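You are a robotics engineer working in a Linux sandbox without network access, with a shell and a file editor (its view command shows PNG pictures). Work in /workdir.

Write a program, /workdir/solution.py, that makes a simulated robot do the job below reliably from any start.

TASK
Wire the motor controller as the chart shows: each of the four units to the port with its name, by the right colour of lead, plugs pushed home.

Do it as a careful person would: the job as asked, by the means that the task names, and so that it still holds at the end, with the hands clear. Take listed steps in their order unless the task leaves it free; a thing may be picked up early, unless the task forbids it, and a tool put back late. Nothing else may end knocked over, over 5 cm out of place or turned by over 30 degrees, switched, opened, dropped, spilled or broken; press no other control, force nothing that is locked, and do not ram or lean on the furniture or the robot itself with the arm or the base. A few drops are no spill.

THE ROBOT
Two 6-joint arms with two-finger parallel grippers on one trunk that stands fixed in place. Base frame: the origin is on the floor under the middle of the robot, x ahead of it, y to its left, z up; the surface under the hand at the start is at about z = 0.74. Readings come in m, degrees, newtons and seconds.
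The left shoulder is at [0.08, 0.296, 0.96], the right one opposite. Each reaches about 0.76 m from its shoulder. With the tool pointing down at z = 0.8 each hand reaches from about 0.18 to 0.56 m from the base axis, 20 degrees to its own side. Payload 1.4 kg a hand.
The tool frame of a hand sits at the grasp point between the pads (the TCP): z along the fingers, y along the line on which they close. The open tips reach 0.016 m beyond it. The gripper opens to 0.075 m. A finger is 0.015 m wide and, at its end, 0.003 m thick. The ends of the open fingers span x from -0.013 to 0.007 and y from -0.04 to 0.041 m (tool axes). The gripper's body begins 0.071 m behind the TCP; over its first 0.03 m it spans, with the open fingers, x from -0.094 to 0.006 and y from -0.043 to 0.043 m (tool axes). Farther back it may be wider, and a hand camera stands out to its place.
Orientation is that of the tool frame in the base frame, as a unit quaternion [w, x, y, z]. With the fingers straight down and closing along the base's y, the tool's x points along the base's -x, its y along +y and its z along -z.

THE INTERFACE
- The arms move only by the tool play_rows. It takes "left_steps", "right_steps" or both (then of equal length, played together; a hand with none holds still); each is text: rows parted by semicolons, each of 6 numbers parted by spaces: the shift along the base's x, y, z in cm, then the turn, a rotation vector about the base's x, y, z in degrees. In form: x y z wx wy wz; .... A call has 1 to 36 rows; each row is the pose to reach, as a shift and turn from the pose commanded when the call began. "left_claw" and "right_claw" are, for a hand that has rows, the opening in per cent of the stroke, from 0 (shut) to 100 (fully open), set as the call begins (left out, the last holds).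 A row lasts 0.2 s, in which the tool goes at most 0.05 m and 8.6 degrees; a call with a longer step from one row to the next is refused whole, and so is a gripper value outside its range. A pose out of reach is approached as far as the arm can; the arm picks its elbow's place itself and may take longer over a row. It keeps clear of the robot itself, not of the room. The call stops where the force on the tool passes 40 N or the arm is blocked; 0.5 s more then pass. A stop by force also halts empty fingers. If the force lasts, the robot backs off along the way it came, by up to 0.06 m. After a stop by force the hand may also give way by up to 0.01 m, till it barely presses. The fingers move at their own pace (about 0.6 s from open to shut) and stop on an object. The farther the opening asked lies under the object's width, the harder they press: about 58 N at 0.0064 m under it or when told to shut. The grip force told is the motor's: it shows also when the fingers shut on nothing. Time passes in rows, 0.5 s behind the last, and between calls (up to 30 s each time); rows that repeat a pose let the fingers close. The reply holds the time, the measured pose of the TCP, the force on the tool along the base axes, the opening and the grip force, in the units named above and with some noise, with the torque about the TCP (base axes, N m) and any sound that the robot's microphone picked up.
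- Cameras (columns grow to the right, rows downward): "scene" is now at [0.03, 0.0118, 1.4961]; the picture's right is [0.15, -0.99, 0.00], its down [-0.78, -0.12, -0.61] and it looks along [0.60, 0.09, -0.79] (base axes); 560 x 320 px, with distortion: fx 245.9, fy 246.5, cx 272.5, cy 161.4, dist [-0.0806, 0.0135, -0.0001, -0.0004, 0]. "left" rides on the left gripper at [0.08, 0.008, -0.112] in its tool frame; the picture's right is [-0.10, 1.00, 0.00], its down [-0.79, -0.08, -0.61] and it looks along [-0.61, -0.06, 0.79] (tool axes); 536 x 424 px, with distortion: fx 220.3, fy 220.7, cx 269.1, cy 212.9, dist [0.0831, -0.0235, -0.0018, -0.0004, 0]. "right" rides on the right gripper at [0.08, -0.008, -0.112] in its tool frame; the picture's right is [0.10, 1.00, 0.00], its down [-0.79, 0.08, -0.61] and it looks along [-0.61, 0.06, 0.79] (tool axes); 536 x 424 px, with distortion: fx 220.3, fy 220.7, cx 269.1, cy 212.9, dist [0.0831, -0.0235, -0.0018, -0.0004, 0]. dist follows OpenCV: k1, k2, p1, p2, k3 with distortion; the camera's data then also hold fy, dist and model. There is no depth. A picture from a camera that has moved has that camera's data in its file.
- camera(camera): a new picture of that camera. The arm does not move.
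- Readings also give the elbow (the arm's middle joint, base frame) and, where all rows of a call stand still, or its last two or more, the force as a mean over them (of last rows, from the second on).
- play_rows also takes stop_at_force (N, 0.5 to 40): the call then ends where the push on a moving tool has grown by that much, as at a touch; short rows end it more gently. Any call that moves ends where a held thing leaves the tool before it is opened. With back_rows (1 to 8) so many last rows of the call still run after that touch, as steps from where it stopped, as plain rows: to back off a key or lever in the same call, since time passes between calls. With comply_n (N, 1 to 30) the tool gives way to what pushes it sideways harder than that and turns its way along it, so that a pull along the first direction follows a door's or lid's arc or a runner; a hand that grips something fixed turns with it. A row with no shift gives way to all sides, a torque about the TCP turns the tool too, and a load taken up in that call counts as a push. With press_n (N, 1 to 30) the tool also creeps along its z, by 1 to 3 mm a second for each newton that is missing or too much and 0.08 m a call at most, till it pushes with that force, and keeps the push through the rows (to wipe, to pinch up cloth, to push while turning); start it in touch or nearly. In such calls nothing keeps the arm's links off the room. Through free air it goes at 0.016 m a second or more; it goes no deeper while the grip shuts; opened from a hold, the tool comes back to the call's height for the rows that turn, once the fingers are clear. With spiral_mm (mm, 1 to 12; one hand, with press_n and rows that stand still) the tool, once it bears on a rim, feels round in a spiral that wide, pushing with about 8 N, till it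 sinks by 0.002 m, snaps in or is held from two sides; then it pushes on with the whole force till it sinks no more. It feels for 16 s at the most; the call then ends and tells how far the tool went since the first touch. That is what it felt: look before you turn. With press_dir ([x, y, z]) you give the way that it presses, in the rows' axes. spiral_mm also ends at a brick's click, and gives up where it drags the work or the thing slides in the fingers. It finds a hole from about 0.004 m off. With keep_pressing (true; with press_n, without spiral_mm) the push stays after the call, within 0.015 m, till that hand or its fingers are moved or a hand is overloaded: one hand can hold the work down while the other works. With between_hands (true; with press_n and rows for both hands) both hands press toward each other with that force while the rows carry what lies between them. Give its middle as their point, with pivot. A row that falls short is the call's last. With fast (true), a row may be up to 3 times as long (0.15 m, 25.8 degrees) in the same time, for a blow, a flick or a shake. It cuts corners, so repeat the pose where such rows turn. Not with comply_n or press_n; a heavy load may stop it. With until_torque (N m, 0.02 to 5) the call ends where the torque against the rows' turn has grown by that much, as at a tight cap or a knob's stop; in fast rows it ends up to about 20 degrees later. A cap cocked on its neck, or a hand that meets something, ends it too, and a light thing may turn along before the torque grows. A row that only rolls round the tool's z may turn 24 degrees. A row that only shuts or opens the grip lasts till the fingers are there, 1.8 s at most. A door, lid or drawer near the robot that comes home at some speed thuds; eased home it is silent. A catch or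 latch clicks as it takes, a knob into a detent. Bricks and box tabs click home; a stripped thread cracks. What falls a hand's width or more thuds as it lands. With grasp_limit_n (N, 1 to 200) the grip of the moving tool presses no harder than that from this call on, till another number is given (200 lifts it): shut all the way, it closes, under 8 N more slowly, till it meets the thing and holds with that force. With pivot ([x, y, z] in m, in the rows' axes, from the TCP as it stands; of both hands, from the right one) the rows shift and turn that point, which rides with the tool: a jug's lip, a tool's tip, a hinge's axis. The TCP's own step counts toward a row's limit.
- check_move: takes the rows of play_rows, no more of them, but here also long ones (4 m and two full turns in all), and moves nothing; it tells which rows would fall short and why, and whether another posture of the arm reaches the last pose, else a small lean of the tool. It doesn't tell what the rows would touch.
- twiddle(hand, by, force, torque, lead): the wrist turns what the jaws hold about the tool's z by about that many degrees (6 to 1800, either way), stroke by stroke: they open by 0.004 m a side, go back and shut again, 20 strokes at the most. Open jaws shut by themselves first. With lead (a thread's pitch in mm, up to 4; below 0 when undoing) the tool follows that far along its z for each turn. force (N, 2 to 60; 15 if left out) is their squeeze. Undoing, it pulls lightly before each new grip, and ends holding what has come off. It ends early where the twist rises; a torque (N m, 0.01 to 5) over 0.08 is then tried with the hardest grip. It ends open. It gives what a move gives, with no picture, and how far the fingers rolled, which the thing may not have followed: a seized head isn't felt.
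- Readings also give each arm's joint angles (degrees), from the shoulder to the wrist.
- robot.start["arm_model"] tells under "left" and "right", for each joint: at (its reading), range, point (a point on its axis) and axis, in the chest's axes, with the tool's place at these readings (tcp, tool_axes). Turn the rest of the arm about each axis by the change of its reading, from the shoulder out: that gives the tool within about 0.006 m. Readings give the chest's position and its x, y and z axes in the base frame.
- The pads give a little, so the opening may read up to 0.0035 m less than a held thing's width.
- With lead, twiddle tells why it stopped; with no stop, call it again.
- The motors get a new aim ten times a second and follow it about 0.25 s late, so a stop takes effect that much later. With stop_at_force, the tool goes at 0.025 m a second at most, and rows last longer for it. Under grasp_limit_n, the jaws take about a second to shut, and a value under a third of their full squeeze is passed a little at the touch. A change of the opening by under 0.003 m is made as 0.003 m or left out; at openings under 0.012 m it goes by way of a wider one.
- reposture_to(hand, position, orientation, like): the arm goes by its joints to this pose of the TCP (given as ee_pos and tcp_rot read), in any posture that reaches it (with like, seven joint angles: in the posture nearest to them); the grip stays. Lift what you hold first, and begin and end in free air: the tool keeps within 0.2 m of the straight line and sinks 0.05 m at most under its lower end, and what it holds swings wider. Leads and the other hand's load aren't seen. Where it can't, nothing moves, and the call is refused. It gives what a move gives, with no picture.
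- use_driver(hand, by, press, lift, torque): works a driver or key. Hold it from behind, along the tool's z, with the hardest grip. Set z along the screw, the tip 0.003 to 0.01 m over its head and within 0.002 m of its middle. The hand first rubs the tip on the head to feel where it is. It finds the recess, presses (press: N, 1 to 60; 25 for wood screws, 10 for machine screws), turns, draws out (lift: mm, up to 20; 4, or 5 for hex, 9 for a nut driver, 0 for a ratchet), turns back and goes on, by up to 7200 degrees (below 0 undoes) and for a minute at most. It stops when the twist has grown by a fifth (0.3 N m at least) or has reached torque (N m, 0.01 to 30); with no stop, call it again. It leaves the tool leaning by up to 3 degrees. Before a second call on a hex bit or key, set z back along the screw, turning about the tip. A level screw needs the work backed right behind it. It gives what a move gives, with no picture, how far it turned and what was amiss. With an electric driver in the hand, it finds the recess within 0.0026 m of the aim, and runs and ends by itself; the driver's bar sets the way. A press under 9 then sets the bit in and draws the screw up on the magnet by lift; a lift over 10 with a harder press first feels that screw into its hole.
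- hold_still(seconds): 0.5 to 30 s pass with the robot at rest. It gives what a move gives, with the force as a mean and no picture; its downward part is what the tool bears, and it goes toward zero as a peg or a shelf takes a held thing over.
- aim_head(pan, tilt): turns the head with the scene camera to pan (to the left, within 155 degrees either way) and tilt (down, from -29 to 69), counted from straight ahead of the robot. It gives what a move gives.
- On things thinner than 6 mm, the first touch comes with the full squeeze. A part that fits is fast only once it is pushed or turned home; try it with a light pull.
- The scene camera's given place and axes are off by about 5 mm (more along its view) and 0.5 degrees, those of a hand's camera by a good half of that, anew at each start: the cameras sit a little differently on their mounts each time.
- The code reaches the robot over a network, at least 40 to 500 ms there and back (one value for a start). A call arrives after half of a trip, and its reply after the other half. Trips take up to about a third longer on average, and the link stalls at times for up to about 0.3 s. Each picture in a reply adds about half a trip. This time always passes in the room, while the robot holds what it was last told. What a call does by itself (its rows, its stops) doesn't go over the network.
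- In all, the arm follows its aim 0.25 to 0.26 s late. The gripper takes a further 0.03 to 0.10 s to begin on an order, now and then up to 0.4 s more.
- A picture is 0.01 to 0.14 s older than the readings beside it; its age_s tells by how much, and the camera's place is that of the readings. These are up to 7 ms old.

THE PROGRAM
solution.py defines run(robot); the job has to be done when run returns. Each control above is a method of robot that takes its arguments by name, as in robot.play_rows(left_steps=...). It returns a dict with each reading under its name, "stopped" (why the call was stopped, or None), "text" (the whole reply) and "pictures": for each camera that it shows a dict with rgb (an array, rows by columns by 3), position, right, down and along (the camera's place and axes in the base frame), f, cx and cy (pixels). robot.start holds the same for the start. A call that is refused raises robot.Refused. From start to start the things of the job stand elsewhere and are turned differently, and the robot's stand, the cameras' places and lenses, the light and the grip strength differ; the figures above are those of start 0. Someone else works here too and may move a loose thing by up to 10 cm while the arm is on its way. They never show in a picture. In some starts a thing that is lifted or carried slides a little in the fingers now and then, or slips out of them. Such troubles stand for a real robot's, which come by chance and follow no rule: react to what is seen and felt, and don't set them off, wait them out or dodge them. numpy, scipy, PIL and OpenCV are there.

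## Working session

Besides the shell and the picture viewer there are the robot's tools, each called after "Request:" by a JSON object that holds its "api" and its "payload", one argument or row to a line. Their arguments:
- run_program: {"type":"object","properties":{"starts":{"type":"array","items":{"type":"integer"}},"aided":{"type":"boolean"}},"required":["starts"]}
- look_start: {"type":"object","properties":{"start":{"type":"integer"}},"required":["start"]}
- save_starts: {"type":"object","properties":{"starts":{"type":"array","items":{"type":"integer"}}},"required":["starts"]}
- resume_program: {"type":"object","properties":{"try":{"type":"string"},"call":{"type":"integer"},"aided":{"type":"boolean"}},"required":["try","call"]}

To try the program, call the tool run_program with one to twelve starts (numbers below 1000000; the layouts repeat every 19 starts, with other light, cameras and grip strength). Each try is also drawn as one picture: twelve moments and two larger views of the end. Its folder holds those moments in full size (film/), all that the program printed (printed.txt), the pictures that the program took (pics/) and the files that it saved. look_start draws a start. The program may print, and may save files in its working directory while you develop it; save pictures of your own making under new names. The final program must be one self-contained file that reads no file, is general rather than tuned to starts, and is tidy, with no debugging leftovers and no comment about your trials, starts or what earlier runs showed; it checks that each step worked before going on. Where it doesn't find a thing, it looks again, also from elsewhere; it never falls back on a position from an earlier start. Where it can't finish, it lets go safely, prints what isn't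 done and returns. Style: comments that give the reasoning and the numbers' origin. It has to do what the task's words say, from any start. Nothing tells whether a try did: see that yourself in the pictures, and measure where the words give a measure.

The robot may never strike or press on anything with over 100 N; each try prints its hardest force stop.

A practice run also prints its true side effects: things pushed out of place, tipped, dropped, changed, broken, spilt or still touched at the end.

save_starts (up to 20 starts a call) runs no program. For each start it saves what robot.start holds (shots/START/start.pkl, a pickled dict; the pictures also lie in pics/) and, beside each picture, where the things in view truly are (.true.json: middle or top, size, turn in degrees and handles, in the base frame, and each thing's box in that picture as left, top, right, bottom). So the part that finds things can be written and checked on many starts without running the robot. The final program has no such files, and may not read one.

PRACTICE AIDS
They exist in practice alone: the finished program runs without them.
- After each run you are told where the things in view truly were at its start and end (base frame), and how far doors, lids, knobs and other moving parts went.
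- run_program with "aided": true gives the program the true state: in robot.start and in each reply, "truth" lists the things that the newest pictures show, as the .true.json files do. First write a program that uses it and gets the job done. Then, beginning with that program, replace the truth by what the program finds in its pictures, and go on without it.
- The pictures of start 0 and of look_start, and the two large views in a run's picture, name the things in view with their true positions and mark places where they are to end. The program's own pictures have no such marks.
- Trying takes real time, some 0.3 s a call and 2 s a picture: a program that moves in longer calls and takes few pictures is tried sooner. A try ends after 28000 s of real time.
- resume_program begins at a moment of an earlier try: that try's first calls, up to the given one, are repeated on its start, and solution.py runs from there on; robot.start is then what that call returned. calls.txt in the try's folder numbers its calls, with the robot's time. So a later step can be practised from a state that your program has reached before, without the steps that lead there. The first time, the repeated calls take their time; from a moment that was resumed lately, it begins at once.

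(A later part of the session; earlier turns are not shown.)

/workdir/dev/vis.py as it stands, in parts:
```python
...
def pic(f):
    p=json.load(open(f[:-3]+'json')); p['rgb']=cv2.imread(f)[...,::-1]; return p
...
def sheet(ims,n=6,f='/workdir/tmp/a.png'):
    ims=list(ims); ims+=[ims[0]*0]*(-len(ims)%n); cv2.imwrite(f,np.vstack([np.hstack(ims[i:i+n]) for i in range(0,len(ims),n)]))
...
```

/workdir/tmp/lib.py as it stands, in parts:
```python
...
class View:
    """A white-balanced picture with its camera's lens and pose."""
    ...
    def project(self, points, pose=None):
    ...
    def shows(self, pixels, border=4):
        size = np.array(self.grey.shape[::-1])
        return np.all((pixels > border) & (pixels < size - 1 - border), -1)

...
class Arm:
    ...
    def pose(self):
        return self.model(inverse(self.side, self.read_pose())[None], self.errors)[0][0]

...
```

Request:
{"api": "run_program", "payload": {
  "starts": [130,131,132,133,134,135,136,137,138,139],
  "aided": false
}}

```text
start 130: the program ran to its end; ended at 756 s after 476 calls; force stops 0; side effects: none; picture: runs/067_start130/film.png
truly, at the start (base frame, m): yellow lead middle [0.403, -0.094, 0.744]; yellow plug middle [0.493, 0.147, 0.747], turned 137.0 degrees; yellow plug middle [0.37, -0.355, 0.747], turned 3.0 degrees; red lead middle [0.328, 0.109, 0.744]; red plug middle [0.321, 0.374, 0.747], turned 8.0 degrees; red plug middle [0.372, -0.15, 0.747], turned -168.0 degrees; blue lead middle [0.335, -0.041, 0.743]; blue plug middle [0.376, 0.221, 0.747], turned 0.0 degrees; blue plug middle [0.295, -0.303, 0.747], turned 161.0 degrees; green lead middle [0.413, 0.064, 0.743]; green plug middle [0.409, 0.329, 0.747], turned 9.0 degrees;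 green plug middle [0.416, -0.2, 0.747], turned 9.0 degrees
truly, at the end (base frame, m): yellow lead middle [0.513, 0.128, 0.808]; yellow plug middle [0.527, 0.31, 0.79], turned 9.0 degrees; yellow plug middle [0.533, 0.036, 0.815], turned -153.0 degrees; red lead middle [0.515, -0.071, 0.838]; red plug middle [0.533, 0.088, 0.815], turned 66.0 degrees; red plug middle [0.527, -0.28, 0.805], turned 7.0 degrees; blue lead middle [0.488, 0.06, 0.802]; blue plug middle [0.527, 0.207, 0.785], turned -3.0 degrees; blue plug middle [0.533, -0.068, 0.816], turned -154.0 degrees; green lead middle [0.504, -0.04, 0.814]; green plug middle [0.533, -0.016, 0.815], turned -32.0 degrees; green plug middle [0.527, -0.18, 0.795], turned 46.0 degrees
All eight plugs are home.

start 131: the program ran to its end; ended at 803 s after 406 calls; force stops 0; side effects: none; picture: runs/067_start131/film.png
truly, at the start (base frame, m): yellow lead middle [0.388, -0.033, 0.744]; yellow plug middle [0.389, 0.23, 0.747], turned -175.0 degrees; yellow plug middle [0.379, -0.297, 0.747], turned 6.0 degrees; red lead middle [0.321, 0.012, 0.743]; red plug middle [0.311, 0.276, 0.747], turned 174.0 degrees; red plug middle [0.332, -0.253, 0.747], turned 10.0 degrees; blue lead middle [0.395, -0.036, 0.743]; blue plug middle [0.35, 0.223, 0.747], turned 8.0 degrees; blue plug middle [0.445, -0.295, 0.747], turned -178.0 degrees; green lead middle [0.421, 0.079, 0.744]; green plug middle [0.439, 0.343, 0.747], turned 5.0 degrees; green plug middle [0.363, -0.176, 0.747], turned 151.0 degrees
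truly, at the end (base frame, m): yellow lead middle [0.603, 0.184, 0.874]; yellow plug middle [0.527, 0.31, 0.79], turned 4.0 degrees; yellow plug middle [0.533, 0.036, 0.815], turned -152.0 degrees; red lead middle [0.573, -0.108, 0.887]; red plug middle [0.533, 0.088, 0.815], turned -23.0 degrees; red plug middle [0.527, -0.28, 0.805], turned 153.0 degrees; blue lead middle [0.502, 0.069, 0.803]; blue plug middle [0.527, 0.207, 0.785], turned -10.0 degrees; blue plug middle [0.533, -0.068, 0.815], turned -150.0 degrees; green lead middle [0.554, -0.056, 0.839]; green plug middle [0.527, -0.18, 0.795], turned -65.0 degrees
All eight plugs are home.

start 132: the program ran to its end; ended at 1020 s after 598 calls; force stops 0; side effects: none; picture: runs/067_start132/film.png
truly, at the start (base frame, m): yellow lead middle [0.431, -0.086, 0.743]; yellow plug middle [0.479, 0.174, 0.747], turned 138.0 degrees; yellow plug middle [0.383, -0.347, 0.747], turned -2.0 degrees; red lead middle [0.35, -0.064, 0.743]; red plug middle [0.382, 0.199, 0.747], turned 165.0 degrees; red plug middle [0.319, -0.327, 0.747], turned 1.0 degrees; blue lead middle [0.33, 0.022, 0.743]; blue plug middle [0.361, 0.285, 0.747], turned 2.0 degrees; blue plug middle [0.3, -0.241, 0.747], turned 165.0 degrees; green lead middle [0.426, 0.163, 0.743]; green plug middle [0.41, 0.427, 0.747], turned 11.0 degrees; green plug middle [0.442, -0.102, 0.747], turned -168.0 degrees
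truly, at the end (base frame, m): yellow lead middle [0.513, 0.181, 0.807]; yellow plug middle [0.527, 0.36, 0.79], turned 7.0 degrees; yellow plug middle [0.533, 0.086, 0.815], turned -154.0 degrees; red lead middle [0.531, -0.065, 0.879]; red plug middle [0.533, 0.138, 0.815], turned 73.0 degrees; red plug middle [0.527, -0.23, 0.805], turned 91.0 degrees; blue lead middle [0.483, 0.114, 0.802]; blue plug middle [0.527, 0.257, 0.785], turned 102.0 degrees; blue plug middle [0.533, -0.018, 0.815], turned 122.0 degrees; green lead middle [0.544, 0.015, 0.839]; green plug middle [0.527, -0.13, 0.796], turned 115.0 degrees
All eight plugs are home.

start 133: the program ran to its end; ended at 718 s after 414 calls; force stops 0; side effects: none; picture: runs/067_start133/film.png
truly, at the start (base frame, m): yellow lead middle [0.403, 0.141, 0.743]; yellow plug middle [0.409, 0.405, 0.747], turned 171.0 degrees; yellow plug middle [0.397, -0.124, 0.747], turned 7.0 degrees; red lead middle [0.354, -0.012, 0.743]; red plug middle [0.3, 0.245, 0.747], turned 30.0 degrees; red plug middle [0.38, -0.275, 0.747], turned 176.0 degrees; blue lead middle [0.332, 0.069, 0.744]; blue plug middle [0.328, 0.33, 0.747], turned 14.0 degrees; blue plug middle [0.355, -0.186, 0.747], turned -161.0 degrees; green lead middle [0.451, -0.026, 0.743]; green plug middle [0.437, 0.238, 0.747], turned 13.0 degrees; green plug middle [0.483, -0.286, 0.747], turned 96.0 degrees
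truly, at the end (base frame, m): yellow lead middle [0.605, 0.234, 0.865]; yellow plug middle [0.527, 0.36, 0.79], turned 9.0 degrees; yellow plug middle [0.533, 0.086, 0.815], turned -142.0 degrees; red lead middle [0.575, -0.058, 0.882]; red plug middle [0.533, 0.138, 0.815], turned -17.0 degrees; red plug middle [0.527, -0.23, 0.805], turned 129.0 degrees; blue lead middle [0.507, 0.127, 0.8]; blue plug middle [0.527, 0.257, 0.785], turned 4.0 degrees; blue plug middle [0.533, -0.018, 0.815], turned -148.0 degrees; green lead middle [0.53, -0.076, 0.81]; green plug middle [0.533, 0.034, 0.815], turned -27.0 degrees; green plug middle [0.527, -0.13, 0.795], turned -168.0 degrees
All eight plugs are home.

start 134: the program ran to its end; ended at 818 s after 404 calls; force stops 0; side effects: none; picture: runs/067_start134/film.png
truly, at the start (base frame, m): yellow lead middle [0.384, 0.02, 0.743]; yellow plug middle [0.389, 0.285, 0.747], turned 170.0 degrees; yellow plug middle [0.381, -0.245, 0.747], turned 10.0 degrees; red lead middle [0.304, 0.082, 0.743]; red plug middle [0.33, 0.346, 0.747], turned 104.0 degrees; red plug middle [0.28, -0.182, 0.747], turned 4.0 degrees; blue lead middle [0.353, 0.168, 0.743]; blue plug middle [0.347, 0.431, 0.747], turned 12.0 degrees; blue plug middle [0.302, -0.088, 0.747], turned 147.0 degrees; green lead middle [0.419, 0.088, 0.743]; green plug middle [0.421, 0.353, 0.747], turned 7.0 degrees; green plug middle [0.416, -0.177, 0.747], turned 7.0 degrees
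truly, at the end (base frame, m): yellow lead middle [0.602, 0.23, 0.88]; yellow plug middle [0.527, 0.36, 0.79], turned -23.0 degrees; yellow plug middle [0.533, 0.086, 0.815], turned -149.0 degrees; red lead middle [0.57, -0.06, 0.889]; red plug middle [0.533, 0.138, 0.815], turned -18.0 degrees; red plug middle [0.527, -0.23, 0.805], turned 160.0 degrees; blue lead middle [0.503, 0.099, 0.814]; blue plug middle [0.527, 0.257, 0.785], turned 2.0 degrees; blue plug middle [0.533, -0.018, 0.815], turned 139.0 degrees; green lead middle [0.553, -0.005, 0.841]; green plug middle [0.533, 0.034, 0.815], turned -18.0 degrees; green plug middle [0.527, -0.131, 0.795], turned -40.0 degrees
All eight plugs are home.

start 135: the program ran to its end; ended at 719 s after 423 calls; force stops 0; side effects: none; picture: runs/067_start135/film.png
truly, at the start (base frame, m): yellow lead middle [0.408, -0.102, 0.743]; yellow plug middle [0.396, 0.162, 0.747], turned 174.0 degrees; yellow plug middle [0.42, -0.367, 0.747], turned 11.0 degrees; red lead middle [0.314, -0.152, 0.743]; red plug middle [0.296, 0.112, 0.747], turned 176.0 degrees; red plug middle [0.333, -0.416, 0.747], turned 12.0 degrees; blue lead middle [0.354, -0.022, 0.743]; blue plug middle [0.347, 0.242, 0.747], turned 10.0 degrees; blue plug middle [0.363, -0.287, 0.747], turned 174.0 degrees; green lead middle [0.428, 0.007, 0.743]; green plug middle [0.415, 0.272, 0.747], turned 11.0 degrees; green plug middle [0.441, -0.257, 0.747], turned 11.0 degrees
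truly, at the end (base frame, m): yellow lead middle [0.532, 0.083, 0.831]; yellow plug middle [0.528, 0.26, 0.791], turned 170.0 degrees; yellow plug middle [0.533, -0.014, 0.815], turned -148.0 degrees; red lead middle [0.513, -0.139, 0.862]; red plug middle [0.533, 0.038, 0.815], turned 89.0 degrees; red plug middle [0.527, -0.33, 0.805], turned 178.0 degrees; blue lead middle [0.568, 0.039, 0.831]; blue plug middle [0.527, 0.157, 0.785], turned 14.0 degrees; blue plug middle [0.533, -0.118, 0.815], turned -157.0 degrees; green lead middle [0.549, -0.09, 0.84]; green plug middle [0.533, -0.066, 0.815], turned -36.0 degrees; green plug middle [0.527, -0.23, 0.795], turned 17.0 degrees
All eight plugs are home.

start 136: the program ran to its end; ended at 729 s after 427 calls; force stops 0; side effects: none; picture: runs/067_start136/film.png
truly, at the start (base frame, m): yellow lead middle [0.389, -0.062, 0.744]; yellow plug middle [0.465, 0.188, 0.75], turned -14.0 degrees; yellow plug middle [0.364, -0.324, 0.747], turned 169.0 degrees; red lead middle [0.308, 0.052, 0.743]; red plug middle [0.316, 0.317, 0.747], turned 170.0 degrees; red plug middle [0.302, -0.213, 0.747], turned 7.0 degrees; blue lead middle [0.397, -0.048, 0.744]; blue plug middle [0.358, 0.211, 0.747], turned 173.0 degrees; blue plug middle [0.427, -0.309, 0.747], turned 13.0 degrees; green lead middle [0.419, 0.097, 0.743]; green plug middle [0.406, 0.362, 0.747], turned 11.0 degrees; green plug middle [0.431, -0.167, 0.747], turned 11.0 degrees
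truly, at the end (base frame, m): yellow lead middle [0.51, 0.144, 0.8]; yellow plug middle [0.527, 0.309, 0.79], turned 139.0 degrees; yellow plug middle [0.533, 0.036, 0.815], turned -63.0 degrees; red lead middle [0.576, -0.108, 0.879]; red plug middle [0.533, 0.088, 0.815], turned -25.0 degrees; red plug middle [0.527, -0.28, 0.805], turned 150.0 degrees; blue lead middle [0.561, 0.075, 0.838]; blue plug middle [0.527, 0.207, 0.785], turned -4.0 degrees; blue plug middle [0.533, -0.068, 0.815], turned -155.0 degrees; green lead middle [0.503, -0.035, 0.813]; green plug middle [0.533, -0.016, 0.815], turned -33.0 degrees; green plug middle [0.527, -0.18, 0.795], turned 19.0 degrees
All eight plugs are home.

start 137: the program ran to its end; ended at 969 s after 516 calls; force stops 0; side effects: none; picture: runs/067_start137/film.png
truly, at the start (base frame, m): yellow lead middle [0.412, -0.041, 0.747]; yellow plug middle [0.457, 0.198, 0.748], turned 15.0 degrees; yellow plug middle [0.362, -0.281, 0.747], turned -162.0 degrees; red lead middle [0.384, -0.047, 0.743]; red plug middle [0.341, 0.21, 0.747], turned 6.0 degrees; red plug middle [0.43, -0.305, 0.747], turned 14.0 degrees; blue lead middle [0.459, 0.188, 0.743]; blue plug middle [0.456, 0.453, 0.747], turned 9.0 degrees; blue plug middle [0.463, -0.076, 0.747], turned 173.0 degrees; green lead middle [0.417, 0.075, 0.743]; green plug middle [0.397, 0.339, 0.747], turned 15.0 degrees; green plug middle [0.435, -0.189, 0.747], turned 12.0 degrees
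truly, at the end (base frame, m): yellow lead middle [0.533, 0.169, 0.828]; yellow plug middle [0.527, 0.36, 0.79], turned 157.0 degrees; yellow plug middle [0.533, 0.085, 0.816], turned 120.0 degrees; red lead middle [0.576, -0.06, 0.876]; red plug middle [0.533, 0.138, 0.815], turned -20.0 degrees; red plug middle [0.527, -0.23, 0.805], turned 100.0 degrees; blue lead middle [0.509, 0.133, 0.807]; blue plug middle [0.527, 0.257, 0.785], turned -6.0 degrees; blue plug middle [0.533, -0.018, 0.815], turned -86.0 degrees; green lead middle [0.512, -0.017, 0.817]; green plug middle [0.527, -0.13, 0.795], turned -80.0 degrees
All eight plugs are home.

start 138: the program ran to its end; ended at 819 s after 481 calls; force stops 0; side effects: none; picture: runs/067_start138/film.png
truly, at the start (base frame, m): yellow lead middle [0.387, -0.095, 0.743]; yellow plug middle [0.421, 0.168, 0.747], turned 164.0 degrees; yellow plug middle [0.353, -0.358, 0.747], turned 1.0 degrees; red lead middle [0.305, -0.09, 0.743]; red plug middle [0.338, 0.173, 0.747], turned 1.0 degrees; red plug middle [0.272, -0.353, 0.747], turned 165.0 degrees; blue lead middle [0.378, 0.05, 0.743]; blue plug middle [0.403, 0.313, 0.747], turned 5.0 degrees; blue plug middle [0.308, -0.202, 0.747], turned 145.0 degrees; green lead middle [0.45, 0.106, 0.743]; green plug middle [0.463, 0.371, 0.747], turned 5.0 degrees; green plug middle [0.437, -0.158, 0.747], turned 5.0 degrees
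truly, at the end (base frame, m): yellow lead middle [0.52, 0.115, 0.825]; yellow plug middle [0.527, 0.31, 0.79], turned 88.0 degrees; yellow plug middle [0.533, 0.036, 0.815], turned -153.0 degrees; red lead middle [0.576, -0.085, 0.872]; red plug middle [0.533, 0.088, 0.815], turned 65.0 degrees; red plug middle [0.527, -0.28, 0.805], turned -178.0 degrees; blue lead middle [0.492, 0.072, 0.802]; blue plug middle [0.527, 0.207, 0.785], turned -11.0 degrees; blue plug middle [0.533, -0.068, 0.816], turned -154.0 degrees; green lead middle [0.495, -0.05, 0.805]; green plug middle [0.533, -0.016, 0.815], turned -33.0 degrees; green plug middle [0.527, -0.18, 0.795], turned -175.0 degrees
All eight plugs are home.

start 139: the program ran to its end; ended at 942 s after 543 calls; force stops 0; side effects: none; picture: runs/067_start139/film.png
truly, at the start (base frame, m): yellow lead middle [0.42, -0.125, 0.743]; yellow plug middle [0.472, 0.134, 0.747], turned 143.0 degrees; yellow plug middle [0.368, -0.385, 0.747], turned -3.0 degrees; red lead middle [0.346, -0.048, 0.743]; red plug middle [0.329, 0.216, 0.747], turned 176.0 degrees; red plug middle [0.368, -0.312, 0.747], turned 12.0 degrees; blue lead middle [0.356, 0.118, 0.744]; blue plug middle [0.343, 0.381, 0.747], turned 9.0 degrees; blue plug middle [0.322, -0.139, 0.747], turned -22.0 degrees; green lead middle [0.428, 0.089, 0.743]; green plug middle [0.436, 0.354, 0.747], turned 6.0 degrees; green plug middle [0.423, -0.175, 0.747], turned 179.0 degrees
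truly, at the end (base frame, m): yellow lead middle [0.5, 0.141, 0.814]; yellow plug middle [0.527, 0.31, 0.79], turned -144.0 degrees; yellow plug middle [0.533, 0.036, 0.815], turned -151.0 degrees; red lead middle [0.577, -0.105, 0.884]; red plug middle [0.533, 0.088, 0.815], turned -22.0 degrees; red plug middle [0.527, -0.28, 0.805], turned 175.0 degrees; blue lead middle [0.488, 0.068, 0.818]; blue plug middle [0.527, 0.207, 0.785], turned -4.0 degrees; blue plug middle [0.533, -0.068, 0.815], turned 117.0 degrees; green lead middle [0.547, -0.035, 0.84]; green plug middle [0.533, -0.016, 0.815], turned -32.0 degrees; green plug middle [0.527, -0.18, 0.795], turned 107.0 degrees
All eight plugs are home.
```

```bash
cd /workdir/dev && cat zf.py; ls ../runs/067_start131 ../runs/067_start131/film; ls ../runs/067_start131/pics | tail -4
```

```text
# zf.py RUN x y z half names... : crops round a base-frame point, for runs without logs
from vis import *
run=glob.glob('/workdir/runs/'+sys.argv[1])[0]; P=np.array(sys.argv[2:5],float); half=float(sys.argv[5]); ims=[]
for c in sys.argv[6:]:
    v=View(pic(glob.glob(run+'/pics/%03d_*.png'%int(c))[0])); u=v.project(P)[0]; S=400; kk=S/2/(half/norm(v.pose[:3,3]-P)*220)
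    M=np.array([[kk,0,S/2-kk*u[0]],[0,kk,S*.5-kk*u[1]]])
    im=cv2.warpAffine(v.rgb*1.15,M,(S,S),flags=cv2.INTER_CUBIC).clip(0,255).astype(np.uint8)[...,::-1].copy(); cv2.putText(im,c,(2,12),0,.45,(0,255,255)); ims.append(im)
sheet(ims,min(4,len(ims)),'/workdir/tmp/b.png')
../runs/067_start131:
calls.txt
film
film.png
pics
printed.txt
solution.py

../runs/067_start131/film:
00_0s.png
01_33s.png
02_82s.png
03_112s.png
04_156s.png
05_233s.png
06_320s.png
07_488s.png
08_551s.png
09_634s.png
10_757s.png
11_803s.png
450_left.json
450_left.png
456_scene.json
456_scene.png
```

View /workdir/runs/067_start131/film.png

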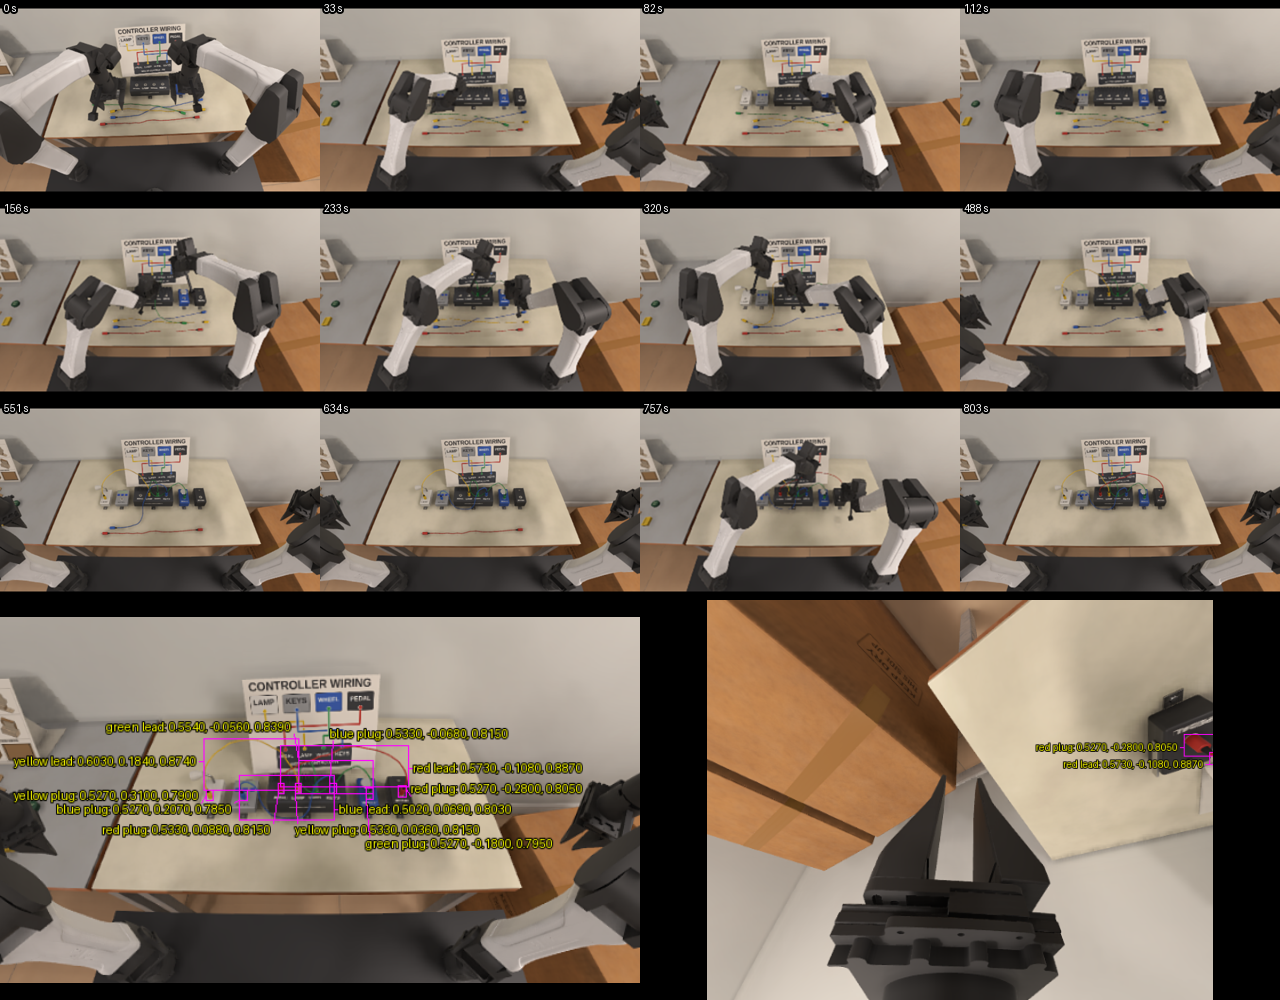

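```bash
cd /workdir/dev && cat > zl.py <<'E'
# zl.py RUN:x,y,z ... : the nearest late hand-camera crops round a base-frame point (runs without logs)
from vis import *
ims=[]
for a in sys.argv[1:]:
    r,p=a.split(':'); run=glob.glob('/workdir/runs/'+r)[0]; P=np.array(p.split(','),float); got=[]
    for f in sorted(glob.glob(run+'/pics/*t.png'))[::-1]:
        v=View(pic(f)); u=v.project(P)[0]; d=norm(v.pose[:3,3]-P)
        if v.shows(u,30) and d<.27 and (u[1]<190 or abs(u[0]-268)>100) and not any(norm(v.pose[:3,3]-w)<.04 for w in got):
            got.append(v.pose[:3,3]); S=320; kk=S/2/(.055/d*220); M=np.array([[kk,0,S/2-kk*u[0]],[0,kk,S*.55-kk*u[1]]])
            im=cv2.warpAffine(v.rgb*1.15,M,(S,S),flags=cv2.INTER_CUBIC).clip(0,255).astype(np.uint8)[...,::-1].copy(); cv2.putText(im,r[-3:]+' '+f.split('/')[-1],(2,12),0,.45,(0,255,255)); ims.append(im)
            if len(got)==2: break
sheet(ims,4,'/workdir/tmp/b.png')
E
python zl.py 067_start131:.533,-.016,.815 067_start132:.533,.034,.815 067_start137:.533,.06,.815 067_start130:.533,-.068,.815 067_start138:.533,-.068,.815 067_start135:.527,.26,.79
```

```text
(no output)
```

View /workdir/tmp/b.png

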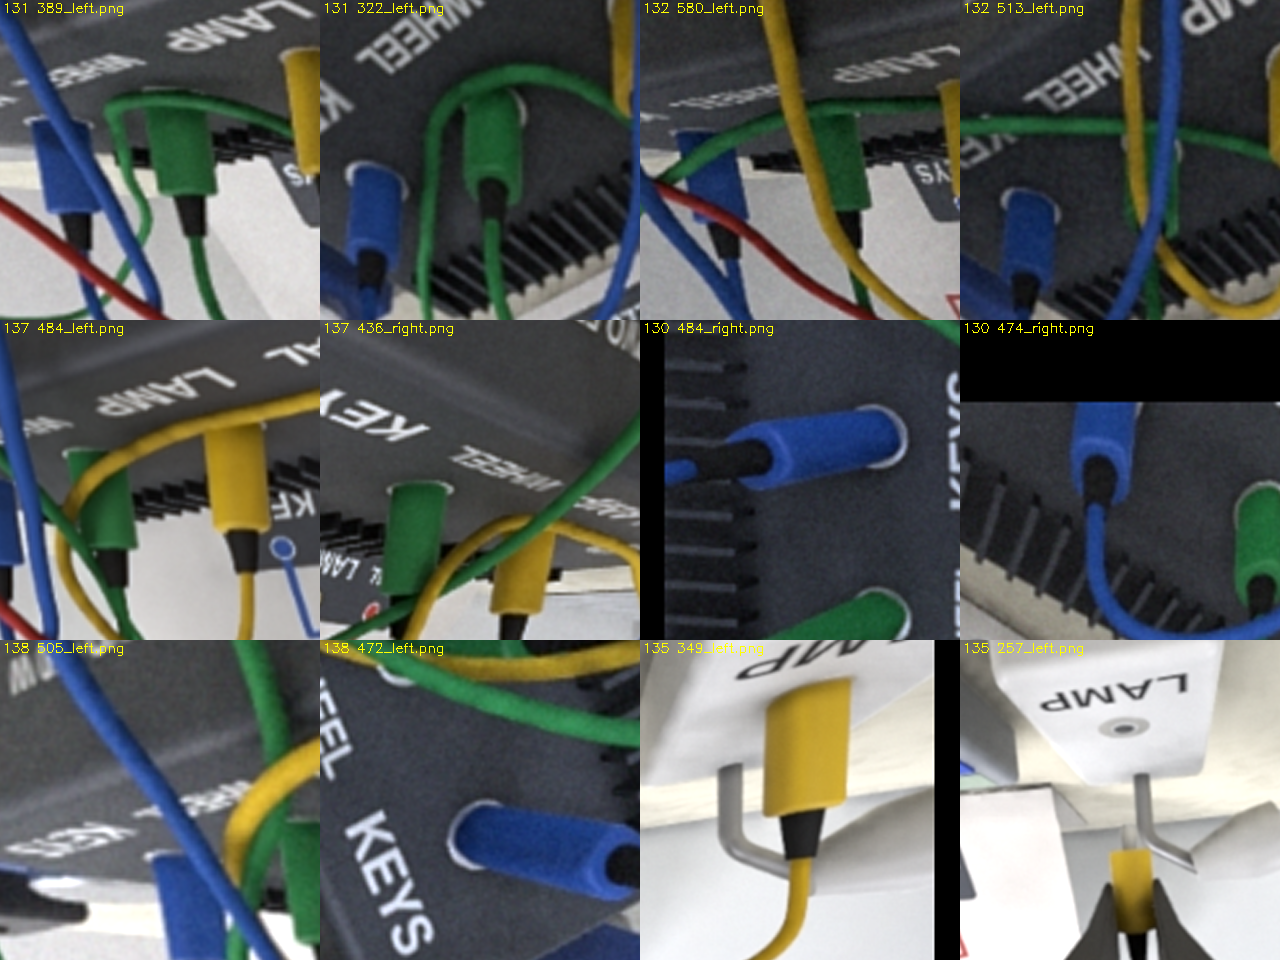

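Request:
{"api": "run_program", "payload": {
  "starts": [140,141,142,143,144,145,146,147,148,149],
  "aided": false
}}

```text
start 140: the program ran to its end; ended at 896 s after 483 calls; force stops 0; side effects: none; picture: runs/068_start140/film.png
truly, at the start (base frame, m): yellow lead middle [0.396, -0.068, 0.744]; yellow plug middle [0.447, 0.19, 0.747], turned -15.0 degrees; yellow plug middle [0.376, -0.331, 0.747], turned 170.0 degrees; red lead middle [0.287, 0.035, 0.743]; red plug middle [0.29, 0.299, 0.747], turned 36.0 degrees; red plug middle [0.286, -0.23, 0.747], turned 168.0 degrees; blue lead middle [0.388, 0.097, 0.744]; blue plug middle [0.398, 0.354, 0.747], turned -177.0 degrees; blue plug middle [0.269, -0.121, 0.747], turned -51.0 degrees; green lead middle [0.426, -0.009, 0.743]; green plug middle [0.423, 0.255, 0.747], turned 9.0 degrees; green plug middle [0.429, -0.274, 0.747], turned 9.0 degrees
truly, at the end (base frame, m): yellow lead middle [0.503, 0.128, 0.808]; yellow plug middle [0.527, 0.309, 0.79], turned 81.0 degrees; yellow plug middle [0.533, 0.036, 0.815], turned -152.0 degrees; red lead middle [0.577, -0.109, 0.875]; red plug middle [0.533, 0.088, 0.815], turned -26.0 degrees; red plug middle [0.527, -0.28, 0.805], turned 173.0 degrees; blue lead middle [0.499, 0.076, 0.802]; blue plug middle [0.527, 0.207, 0.785], turned -12.0 degrees; blue plug middle [0.533, -0.068, 0.815], turned 91.0 degrees; green lead middle [0.5, -0.037, 0.803]; green plug middle [0.533, -0.016, 0.815], turned -34.0 degrees; green plug middle [0.527, -0.18, 0.795], turned -163.0 degrees
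All eight plugs are home.

start 141: the program ran to its end; ended at 984 s after 539 calls; force stops 1, the hardest at 40 N; side effects: none; picture: runs/068_start141/film.png
truly, at the start (base frame, m): yellow lead middle [0.399, -0.007, 0.743]; yellow plug middle [0.399, 0.258, 0.747], turned 172.0 degrees; yellow plug middle [0.4, -0.272, 0.747], turned 8.0 degrees; red lead middle [0.307, -0.066, 0.743]; red plug middle [0.283, 0.197, 0.747], turned 177.0 degrees; red plug middle [0.333, -0.33, 0.747], turned 14.0 degrees; blue lead middle [0.341, 0.112, 0.743]; blue plug middle [0.319, 0.376, 0.747], turned 13.0 degrees; blue plug middle [0.363, -0.152, 0.747], turned 177.0 degrees; green lead middle [0.428, 0.089, 0.743]; green plug middle [0.424, 0.353, 0.747], turned 9.0 degrees; green plug middle [0.432, -0.176, 0.747], turned 9.0 degrees
truly, at the end (base frame, m): yellow lead middle [0.558, 0.155, 0.838]; yellow plug middle [0.527, 0.31, 0.79], turned -89.0 degrees; yellow plug middle [0.533, 0.035, 0.816], turned -93.0 degrees; red lead middle [0.549, -0.115, 0.878]; red plug middle [0.533, 0.088, 0.815], turned -23.0 degrees; red plug middle [0.527, -0.28, 0.805], turned 101.0 degrees; blue lead middle [0.497, 0.06, 0.821]; blue plug middle [0.527, 0.207, 0.785], turned -11.0 degrees; blue plug middle [0.533, -0.068, 0.815], turned 138.0 degrees; green lead middle [0.524, -0.048, 0.834]; green plug middle [0.533, -0.016, 0.819], turned -30.0 degrees; green plug middle [0.527, -0.181, 0.795], turned 114.0 degrees
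Setback: the plug does not snap into the LAMP port.
Setback: stopped in row 6 (right hand): the force on the tool passed its limit at 40 N (the readings are from after the stop); the commanded pose is now the measured one.
All eight plugs are home.

start 142: the program ran to its end; ended at 758 s after 467 calls; force stops 0; side effects: none; picture: runs/068_start142/film.png
truly, at the start (base frame, m): yellow lead middle [0.413, -0.116, 0.743]; yellow plug middle [0.396, 0.148, 0.747], turned 176.0 degrees; yellow plug middle [0.431, -0.381, 0.747], turned 12.0 degrees; red lead middle [0.348, -0.086, 0.743]; red plug middle [0.324, 0.178, 0.747], turned 179.0 degrees; red plug middle [0.363, -0.35, 0.747], turned 11.0 degrees; blue lead middle [0.358, 0.056, 0.743]; blue plug middle [0.334, 0.32, 0.747], turned 13.0 degrees; blue plug middle [0.382, -0.208, 0.747], turned 177.0 degrees; green lead middle [0.459, 0.142, 0.743]; green plug middle [0.45, 0.406, 0.747], turned 10.0 degrees; green plug middle [0.469, -0.123, 0.747], turned 10.0 degrees
truly, at the end (base frame, m): yellow lead middle [0.53, 0.123, 0.832]; yellow plug middle [0.527, 0.309, 0.79], turned 33.0 degrees; yellow plug middle [0.533, 0.036, 0.815], turned -154.0 degrees; red lead middle [0.574, -0.111, 0.877]; red plug middle [0.533, 0.088, 0.815], turned -24.0 degrees; red plug middle [0.527, -0.28, 0.805], turned 100.0 degrees; blue lead middle [0.518, 0.044, 0.835]; blue plug middle [0.527, 0.207, 0.785], turned -12.0 degrees; blue plug middle [0.533, -0.068, 0.815], turned 115.0 degrees; green lead middle [0.526, -0.033, 0.834]; green plug middle [0.533, -0.016, 0.815], turned -33.0 degrees; green plug middle [0.527, -0.18, 0.795], turned -167.0 degrees
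All eight plugs are home.

start 143: the program ran to its end; ended at 864 s after 510 calls; force stops 0; side effects: none; picture: runs/068_start143/film.png
truly, at the start (base frame, m): yellow lead middle [0.428, -0.15, 0.743]; yellow plug middle [0.496, 0.095, 0.747], turned -50.0 degrees; yellow plug middle [0.425, -0.413, 0.747], turned 173.0 degrees; red lead middle [0.343, -0.172, 0.743]; red plug middle [0.321, 0.092, 0.747], turned 20.0 degrees; red plug middle [0.369, -0.436, 0.747], turned 176.0 degrees; blue lead middle [0.401, 0.078, 0.743]; blue plug middle [0.437, 0.34, 0.747], turned 36.0 degrees; blue plug middle [0.379, -0.185, 0.747], turned 41.0 degrees; green lead middle [0.424, -0.03, 0.746]; green plug middle [0.373, 0.215, 0.747], turned 23.0 degrees; green plug middle [0.321, -0.24, 0.748], turned 119.0 degrees
truly, at the end (base frame, m): yellow lead middle [0.507, 0.099, 0.81]; yellow plug middle [0.527, 0.259, 0.79], turned 2.0 degrees; yellow plug middle [0.533, -0.014, 0.815], turned -148.0 degrees; red lead middle [0.574, -0.133, 0.862]; red plug middle [0.533, 0.038, 0.815], turned 112.0 degrees; red plug middle [0.527, -0.33, 0.805], turned 177.0 degrees; blue lead middle [0.485, 0.016, 0.81]; blue plug middle [0.527, 0.157, 0.786], turned -17.0 degrees; blue plug middle [0.533, -0.118, 0.815], turned 174.0 degrees; green lead middle [0.505, -0.08, 0.815]; green plug middle [0.533, -0.066, 0.815], turned 53.0 degrees; green plug middle [0.527, -0.23, 0.795], turned -74.0 degrees
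All eight plugs are home.

start 144: the program ran to its end; ended at 716 s after 430 calls; force stops 0; side effects: none; picture: runs/068_start144/film.png
truly, at the start (base frame, m): yellow lead middle [0.392, -0.048, 0.744]; yellow plug middle [0.382, 0.21, 0.747], turned -10.0 degrees; yellow plug middle [0.424, -0.309, 0.747], turned 176.0 degrees; red lead middle [0.327, -0.052, 0.743]; red plug middle [0.276, 0.208, 0.747], turned -179.0 degrees; red plug middle [0.378, -0.311, 0.747], turned 19.0 degrees; blue lead middle [0.4, 0.109, 0.744]; blue plug middle [0.454, 0.352, 0.747], turned 17.0 degrees; blue plug middle [0.361, -0.131, 0.747], turned -163.0 degrees; green lead middle [0.377, 0.03, 0.744]; green plug middle [0.409, 0.29, 0.747], turned 168.0 degrees; green plug middle [0.384, -0.232, 0.747], turned 10.0 degrees
truly, at the end (base frame, m): yellow lead middle [0.533, 0.135, 0.831]; yellow plug middle [0.527, 0.31, 0.79], turned -98.0 degrees; yellow plug middle [0.533, 0.036, 0.815], turned -154.0 degrees; red lead middle [0.576, -0.109, 0.878]; red plug middle [0.533, 0.088, 0.815], turned -21.0 degrees; red plug middle [0.527, -0.28, 0.805], turned 124.0 degrees; blue lead middle [0.54, 0.052, 0.834]; blue plug middle [0.527, 0.207, 0.785], turned -11.0 degrees; blue plug middle [0.533, -0.068, 0.815], turned 158.0 degrees; green lead middle [0.486, -0.053, 0.798]; green plug middle [0.533, -0.016, 0.815], turned -35.0 degrees; green plug middle [0.527, -0.18, 0.795], turned -172.0 degrees
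All eight plugs are home.

start 145: the program ran to its end; ended at 731 s after 402 calls; force stops 0; side effects: none; picture: runs/068_start145/film.png
truly, at the start (base frame, m): yellow lead middle [0.405, 0.047, 0.743]; yellow plug middle [0.4, 0.312, 0.747], turned 173.0 degrees; yellow plug middle [0.409, -0.217, 0.747], turned 9.0 degrees; red lead middle [0.299, -0.016, 0.743]; red plug middle [0.313, 0.249, 0.747], turned 169.0 degrees; red plug middle [0.286, -0.28, 0.747], turned 5.0 degrees; blue lead middle [0.351, 0.032, 0.743]; blue plug middle [0.356, 0.297, 0.747], turned 7.0 degrees; blue plug middle [0.347, -0.233, 0.747], turned 171.0 degrees; green lead middle [0.441, 0.04, 0.743]; green plug middle [0.441, 0.305, 0.747], turned 8.0 degrees; green plug middle [0.441, -0.225, 0.747], turned 8.0 degrees; wiring chart middle [0.739, 0.067, 0.873], turned -97.0 degrees
truly, at the end (base frame, m): yellow lead middle [0.602, 0.178, 0.881]; yellow plug middle [0.527, 0.31, 0.79], turned -30.0 degrees; yellow plug middle [0.533, 0.036, 0.815], turned -154.0 degrees; red lead middle [0.567, -0.11, 0.893]; red plug middle [0.533, 0.088, 0.815], turned -25.0 degrees; red plug middle [0.527, -0.28, 0.805], turned 152.0 degrees; blue lead middle [0.506, 0.076, 0.8]; blue plug middle [0.527, 0.207, 0.785], turned 21.0 degrees; blue plug middle [0.533, -0.068, 0.815], turned -155.0 degrees; green lead middle [0.548, -0.045, 0.841]; green plug middle [0.533, -0.016, 0.815], turned -35.0 degrees; green plug middle [0.527, -0.181, 0.795], turned 26.0 degrees
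All eight plugs are home.

start 146: the program ran to its end; ended at 1193 s after 730 calls; force stops 1, the hardest at 40 N; side effects: none; picture: runs/068_start146/film.png
truly, at the start (base frame, m): yellow lead middle [0.409, 0.153, 0.743]; yellow plug middle [0.402, 0.415, 0.747], turned 5.0 degrees; yellow plug middle [0.395, -0.107, 0.747], turned 176.0 degrees; red lead middle [0.318, 0.041, 0.743]; red plug middle [0.334, 0.305, 0.747], turned 168.0 degrees; red plug middle [0.303, -0.223, 0.747], turned 5.0 degrees; blue lead middle [0.417, -0.028, 0.744]; blue plug middle [0.369, 0.231, 0.747], turned -180.0 degrees; blue plug middle [0.46, -0.288, 0.747], turned 17.0 degrees; green lead middle [0.447, 0.12, 0.744]; green plug middle [0.433, 0.384, 0.747], turned 9.0 degrees; green plug middle [0.48, -0.142, 0.753], turned -90.0 degrees
truly, at the end (base frame, m): yellow lead middle [0.489, 0.213, 0.792]; yellow plug middle [0.527, 0.36, 0.79], turned 6.0 degrees; yellow plug middle [0.533, 0.086, 0.816], turned -111.0 degrees; red lead middle [0.577, -0.058, 0.882]; red plug middle [0.533, 0.138, 0.815], turned -22.0 degrees; red plug middle [0.528, -0.23, 0.806], turned 160.0 degrees; blue lead middle [0.513, 0.097, 0.83]; blue plug middle [0.527, 0.257, 0.785], turned -107.0 degrees; blue plug middle [0.533, -0.019, 0.815], turned -59.0 degrees; green lead middle [0.547, 0.013, 0.84]; green plug middle [0.533, 0.034, 0.816], turned -27.0 degrees; green plug middle [0.527, -0.13, 0.795], turned 112.0 degrees
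Setback: the yellow plug stands high in the LAMP port.
Setback: stopped in row 5 (right hand): the force on the tool passed its limit at 40 N (the readings are from after the stop); the commanded pose is now the measured one.
Setback: the blue plug has moved.
All eight plugs are home.

start 147: the program ran to its end; ended at 713 s after 416 calls; force stops 0; side effects: none; picture: runs/068_start147/film.png
truly, at the start (base frame, m): yellow lead middle [0.402, -0.027, 0.743]; yellow plug middle [0.397, 0.238, 0.747], turned 173.0 degrees; yellow plug middle [0.407, -0.292, 0.747], turned 9.0 degrees; red lead middle [0.288, 0.023, 0.743]; red plug middle [0.285, 0.287, 0.747], turned 172.0 degrees; red plug middle [0.293, -0.242, 0.747], turned 9.0 degrees; blue lead middle [0.333, 0.14, 0.743]; blue plug middle [0.313, 0.404, 0.747], turned 13.0 degrees; blue plug middle [0.355, -0.124, 0.747], turned 176.0 degrees; green lead middle [0.426, 0.071, 0.743]; green plug middle [0.435, 0.336, 0.747], turned 6.0 degrees; green plug middle [0.417, -0.194, 0.747], turned 6.0 degrees
truly, at the end (base frame, m): yellow lead middle [0.53, 0.181, 0.831]; yellow plug middle [0.527, 0.36, 0.79], turned -164.0 degrees; yellow plug middle [0.533, 0.086, 0.815], turned -149.0 degrees; red lead middle [0.57, -0.059, 0.892]; red plug middle [0.533, 0.138, 0.815], turned -17.0 degrees; red plug middle [0.527, -0.23, 0.805], turned 159.0 degrees; blue lead middle [0.526, 0.09, 0.836]; blue plug middle [0.527, 0.257, 0.785], turned -4.0 degrees; blue plug middle [0.533, -0.018, 0.815], turned 131.0 degrees; green lead middle [0.609, -0.028, 0.859]; green plug middle [0.533, 0.034, 0.815], turned -20.0 degrees; green plug middle [0.527, -0.13, 0.795], turned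 -69.0 degrees
All eight plugs are home.

start 148: the program ran to its end; ended at 902 s after 518 calls; force stops 0; side effects: none; picture: runs/068_start148/film.png
truly, at the start (base frame, m): yellow lead middle [0.388, -0.107, 0.743]; yellow plug middle [0.41, 0.157, 0.747], turned 7.0 degrees; yellow plug middle [0.368, -0.371, 0.747], turned 4.0 degrees; red lead middle [0.299, -0.082, 0.743]; red plug middle [0.29, 0.183, 0.747], turned 174.0 degrees; red plug middle [0.309, -0.346, 0.747], turned 10.0 degrees; blue lead middle [0.357, 0.012, 0.743]; blue plug middle [0.349, 0.276, 0.747], turned 10.0 degrees; blue plug middle [0.365, -0.253, 0.747], turned 174.0 degrees; green lead middle [0.41, 0.011, 0.743]; green plug middle [0.391, 0.275, 0.747], turned 12.0 degrees; green plug middle [0.428, -0.253, 0.747], turned 12.0 degrees
truly, at the end (base frame, m): yellow lead middle [0.537, 0.083, 0.826]; yellow plug middle [0.527, 0.26, 0.79], turned 116.0 degrees; yellow plug middle [0.533, -0.014, 0.815], turned -150.0 degrees; red lead middle [0.578, -0.155, 0.883]; red plug middle [0.533, 0.038, 0.815], turned -29.0 degrees; red plug middle [0.527, -0.33, 0.805], turned 167.0 degrees; blue lead middle [0.495, 0.015, 0.812]; blue plug middle [0.527, 0.157, 0.785], turned 14.0 degrees; blue plug middle [0.533, -0.118, 0.815], turned -158.0 degrees; green lead middle [0.549, -0.096, 0.839]; green plug middle [0.533, -0.066, 0.815], turned -35.0 degrees; green plug middle [0.527, -0.23, 0.795], turned -51.0 degrees
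Setback: the plug does not snap into the LAMP unit.
All eight plugs are home.

start 149: the program ran to its end; ended at 776 s after 468 calls; force stops 0; side effects: none; picture: runs/068_start149/film.png
truly, at the start (base frame, m): yellow lead middle [0.403, -0.094, 0.744]; yellow plug middle [0.493, 0.147, 0.747], turned 137.0 degrees; yellow plug middle [0.37, -0.355, 0.747], turned 3.0 degrees; red lead middle [0.328, 0.109, 0.744]; red plug middle [0.321, 0.374, 0.747], turned 8.0 degrees; red plug middle [0.372, -0.15, 0.747], turned -168.0 degrees; blue lead middle [0.335, -0.041, 0.743]; blue plug middle [0.376, 0.221, 0.747], turned 0.0 degrees; blue plug middle [0.295, -0.303, 0.747], turned 161.0 degrees; green lead middle [0.413, 0.064, 0.743]; green plug middle [0.409, 0.329, 0.747], turned 9.0 degrees; green plug middle [0.416, -0.2, 0.747], turned 9.0 degrees
truly, at the end (base frame, m): yellow lead middle [0.515, 0.13, 0.811]; yellow plug middle [0.527, 0.31, 0.79], turned 10.0 degrees; yellow plug middle [0.533, 0.036, 0.815], turned -154.0 degrees; red lead middle [0.517, -0.071, 0.838]; red plug middle [0.533, 0.088, 0.815], turned 66.0 degrees; red plug middle [0.527, -0.28, 0.805], turned 9.0 degrees; blue lead middle [0.487, 0.061, 0.803]; blue plug middle [0.527, 0.207, 0.785], turned -2.0 degrees; blue plug middle [0.533, -0.068, 0.815], turned -156.0 degrees; green lead middle [0.502, -0.041, 0.812]; green plug middle [0.533, -0.016, 0.815], turned -32.0 degrees; green plug middle [0.527, -0.18, 0.795], turned 46.0 degrees
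All eight plugs are home.
```

```bash
cd /workdir/runs/068_start141 && head -5 calls.txt | cut -c1-200; grep -n -i -E "stop|snap|pop|heard" calls.txt | cut -c1-220 | head -30; ls pics | grep png | tr '\n' ' ' | sed 's/.png//g; s/_left/l/g; s/_right/r/g; s/_scene/S/g'
```

```text
1 3.3 s play_rows
2 6.5 s play_rows
3 7.9 s aim_head
4 8.2 s camera
5 12.1 s play_rows
000l 000r 000S 005S 007l 010l 012l 015l 018l 023l 026l 028l 032l 034l 037l 041r 043r 046r 048r 052r 057r 059r 061r 065r 068r 070r 074S 078l 080l 083l 086l 089l 099l 100r 115r 123r 129S 131r 133r 136r 140r 142r 152r 153l 167l 175l 180S 182r 184r 186r 191r 193r 201r 202l 217l 244S 246l 248l 250l 252l 254l 256l 258l 261l 263l 265l 268r 270r 272r 275r 277r 279r 281r 283r 285r 287r 290r 304S 306r 309r 311r 324S 326r 328r 330r 333r 335r 342r 343l 354l 362l 367S 369l 371l 373l 376l 378l 385l 386r 398r 406r 411S 413l 415l 417l 421l 423l 429l 430r 442r 449r 455S 457r 459r 461r 466r 468r 474r 475l 487l 495l 500S 502l 504l 506l 510l 512l 518l 519r 532r 539r 544S 546r 548r 550r 553r 555r 561r 562l 575l 582l 588S 
```

```bash
cd /workdir/runs/068_start146 && grep -n -i -E "stop|snap|pop|heard" calls.txt | cut -c1-220 | head -30; ls pics | grep png | tr '\n' ' ' | sed 's/.png//g; s/_left/l/g; s/_right/r/g; s/_scene/S/g'
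```

```text
000l 000r 000S 005S 007l 010l 012l 015l 018l 023l 025l 028l 032l 034l 036l 040r 043r 045r 048r 051r 056r 058r 061r 065r 067r 069r 073S 077l 079l 081l 085l 087l 098l 099r 115r 124r 130S 132l 134l 136l 139l 141l 143l 145l 147l 150l 152l 156r 158r 160r 162r 165r 167r 169r 171r 173r 177r 192S 194r 196r 198r 206r 208r 215r 216l 228l 237l 243S 245r 247r 249r 252r 254r 261r 262l 278l 290l 291r 318S 320l 322l 324l 326l 328l 330l 332l 334l 336l 338l 342r 344r 346r 348r 350r 352r 354r 356r 358r 362r 373S 375r 379r 381r 394S 396r 398r 400r 405r 407r 414r 415l 428l 437l 442S 444l 446l 448l 452l 454l 460l 461r 474r 482r 488S 490r 494r 496r 506S 508r 510r 512r 516r 518r 525r 526l 539l 547l 552S 554l 556l 558l 560l 562l 564l 566l 568l 570l 572l 574l 577r 579r 581r 584r 586r 588r 590r 592r 594r 597l 610S 612l 614l 616l 620l 622l 624l 626l 631S 633l 635l 637l 642l 644l 650l 651r 664r 671r 676S 678l 680l 682l 686l 688l 694l 695r 705r 714r 719S 721r 723r 725r 729r 731r 737r 738l 747l 760l 768l 778l 783S 
```

```bash
cd /workdir/dev && python zf.py 068_start141 .533 .01 .815 .06 115 123 201 202 217 263 283 342 354 362 449 539
```

```text
(no output)
```

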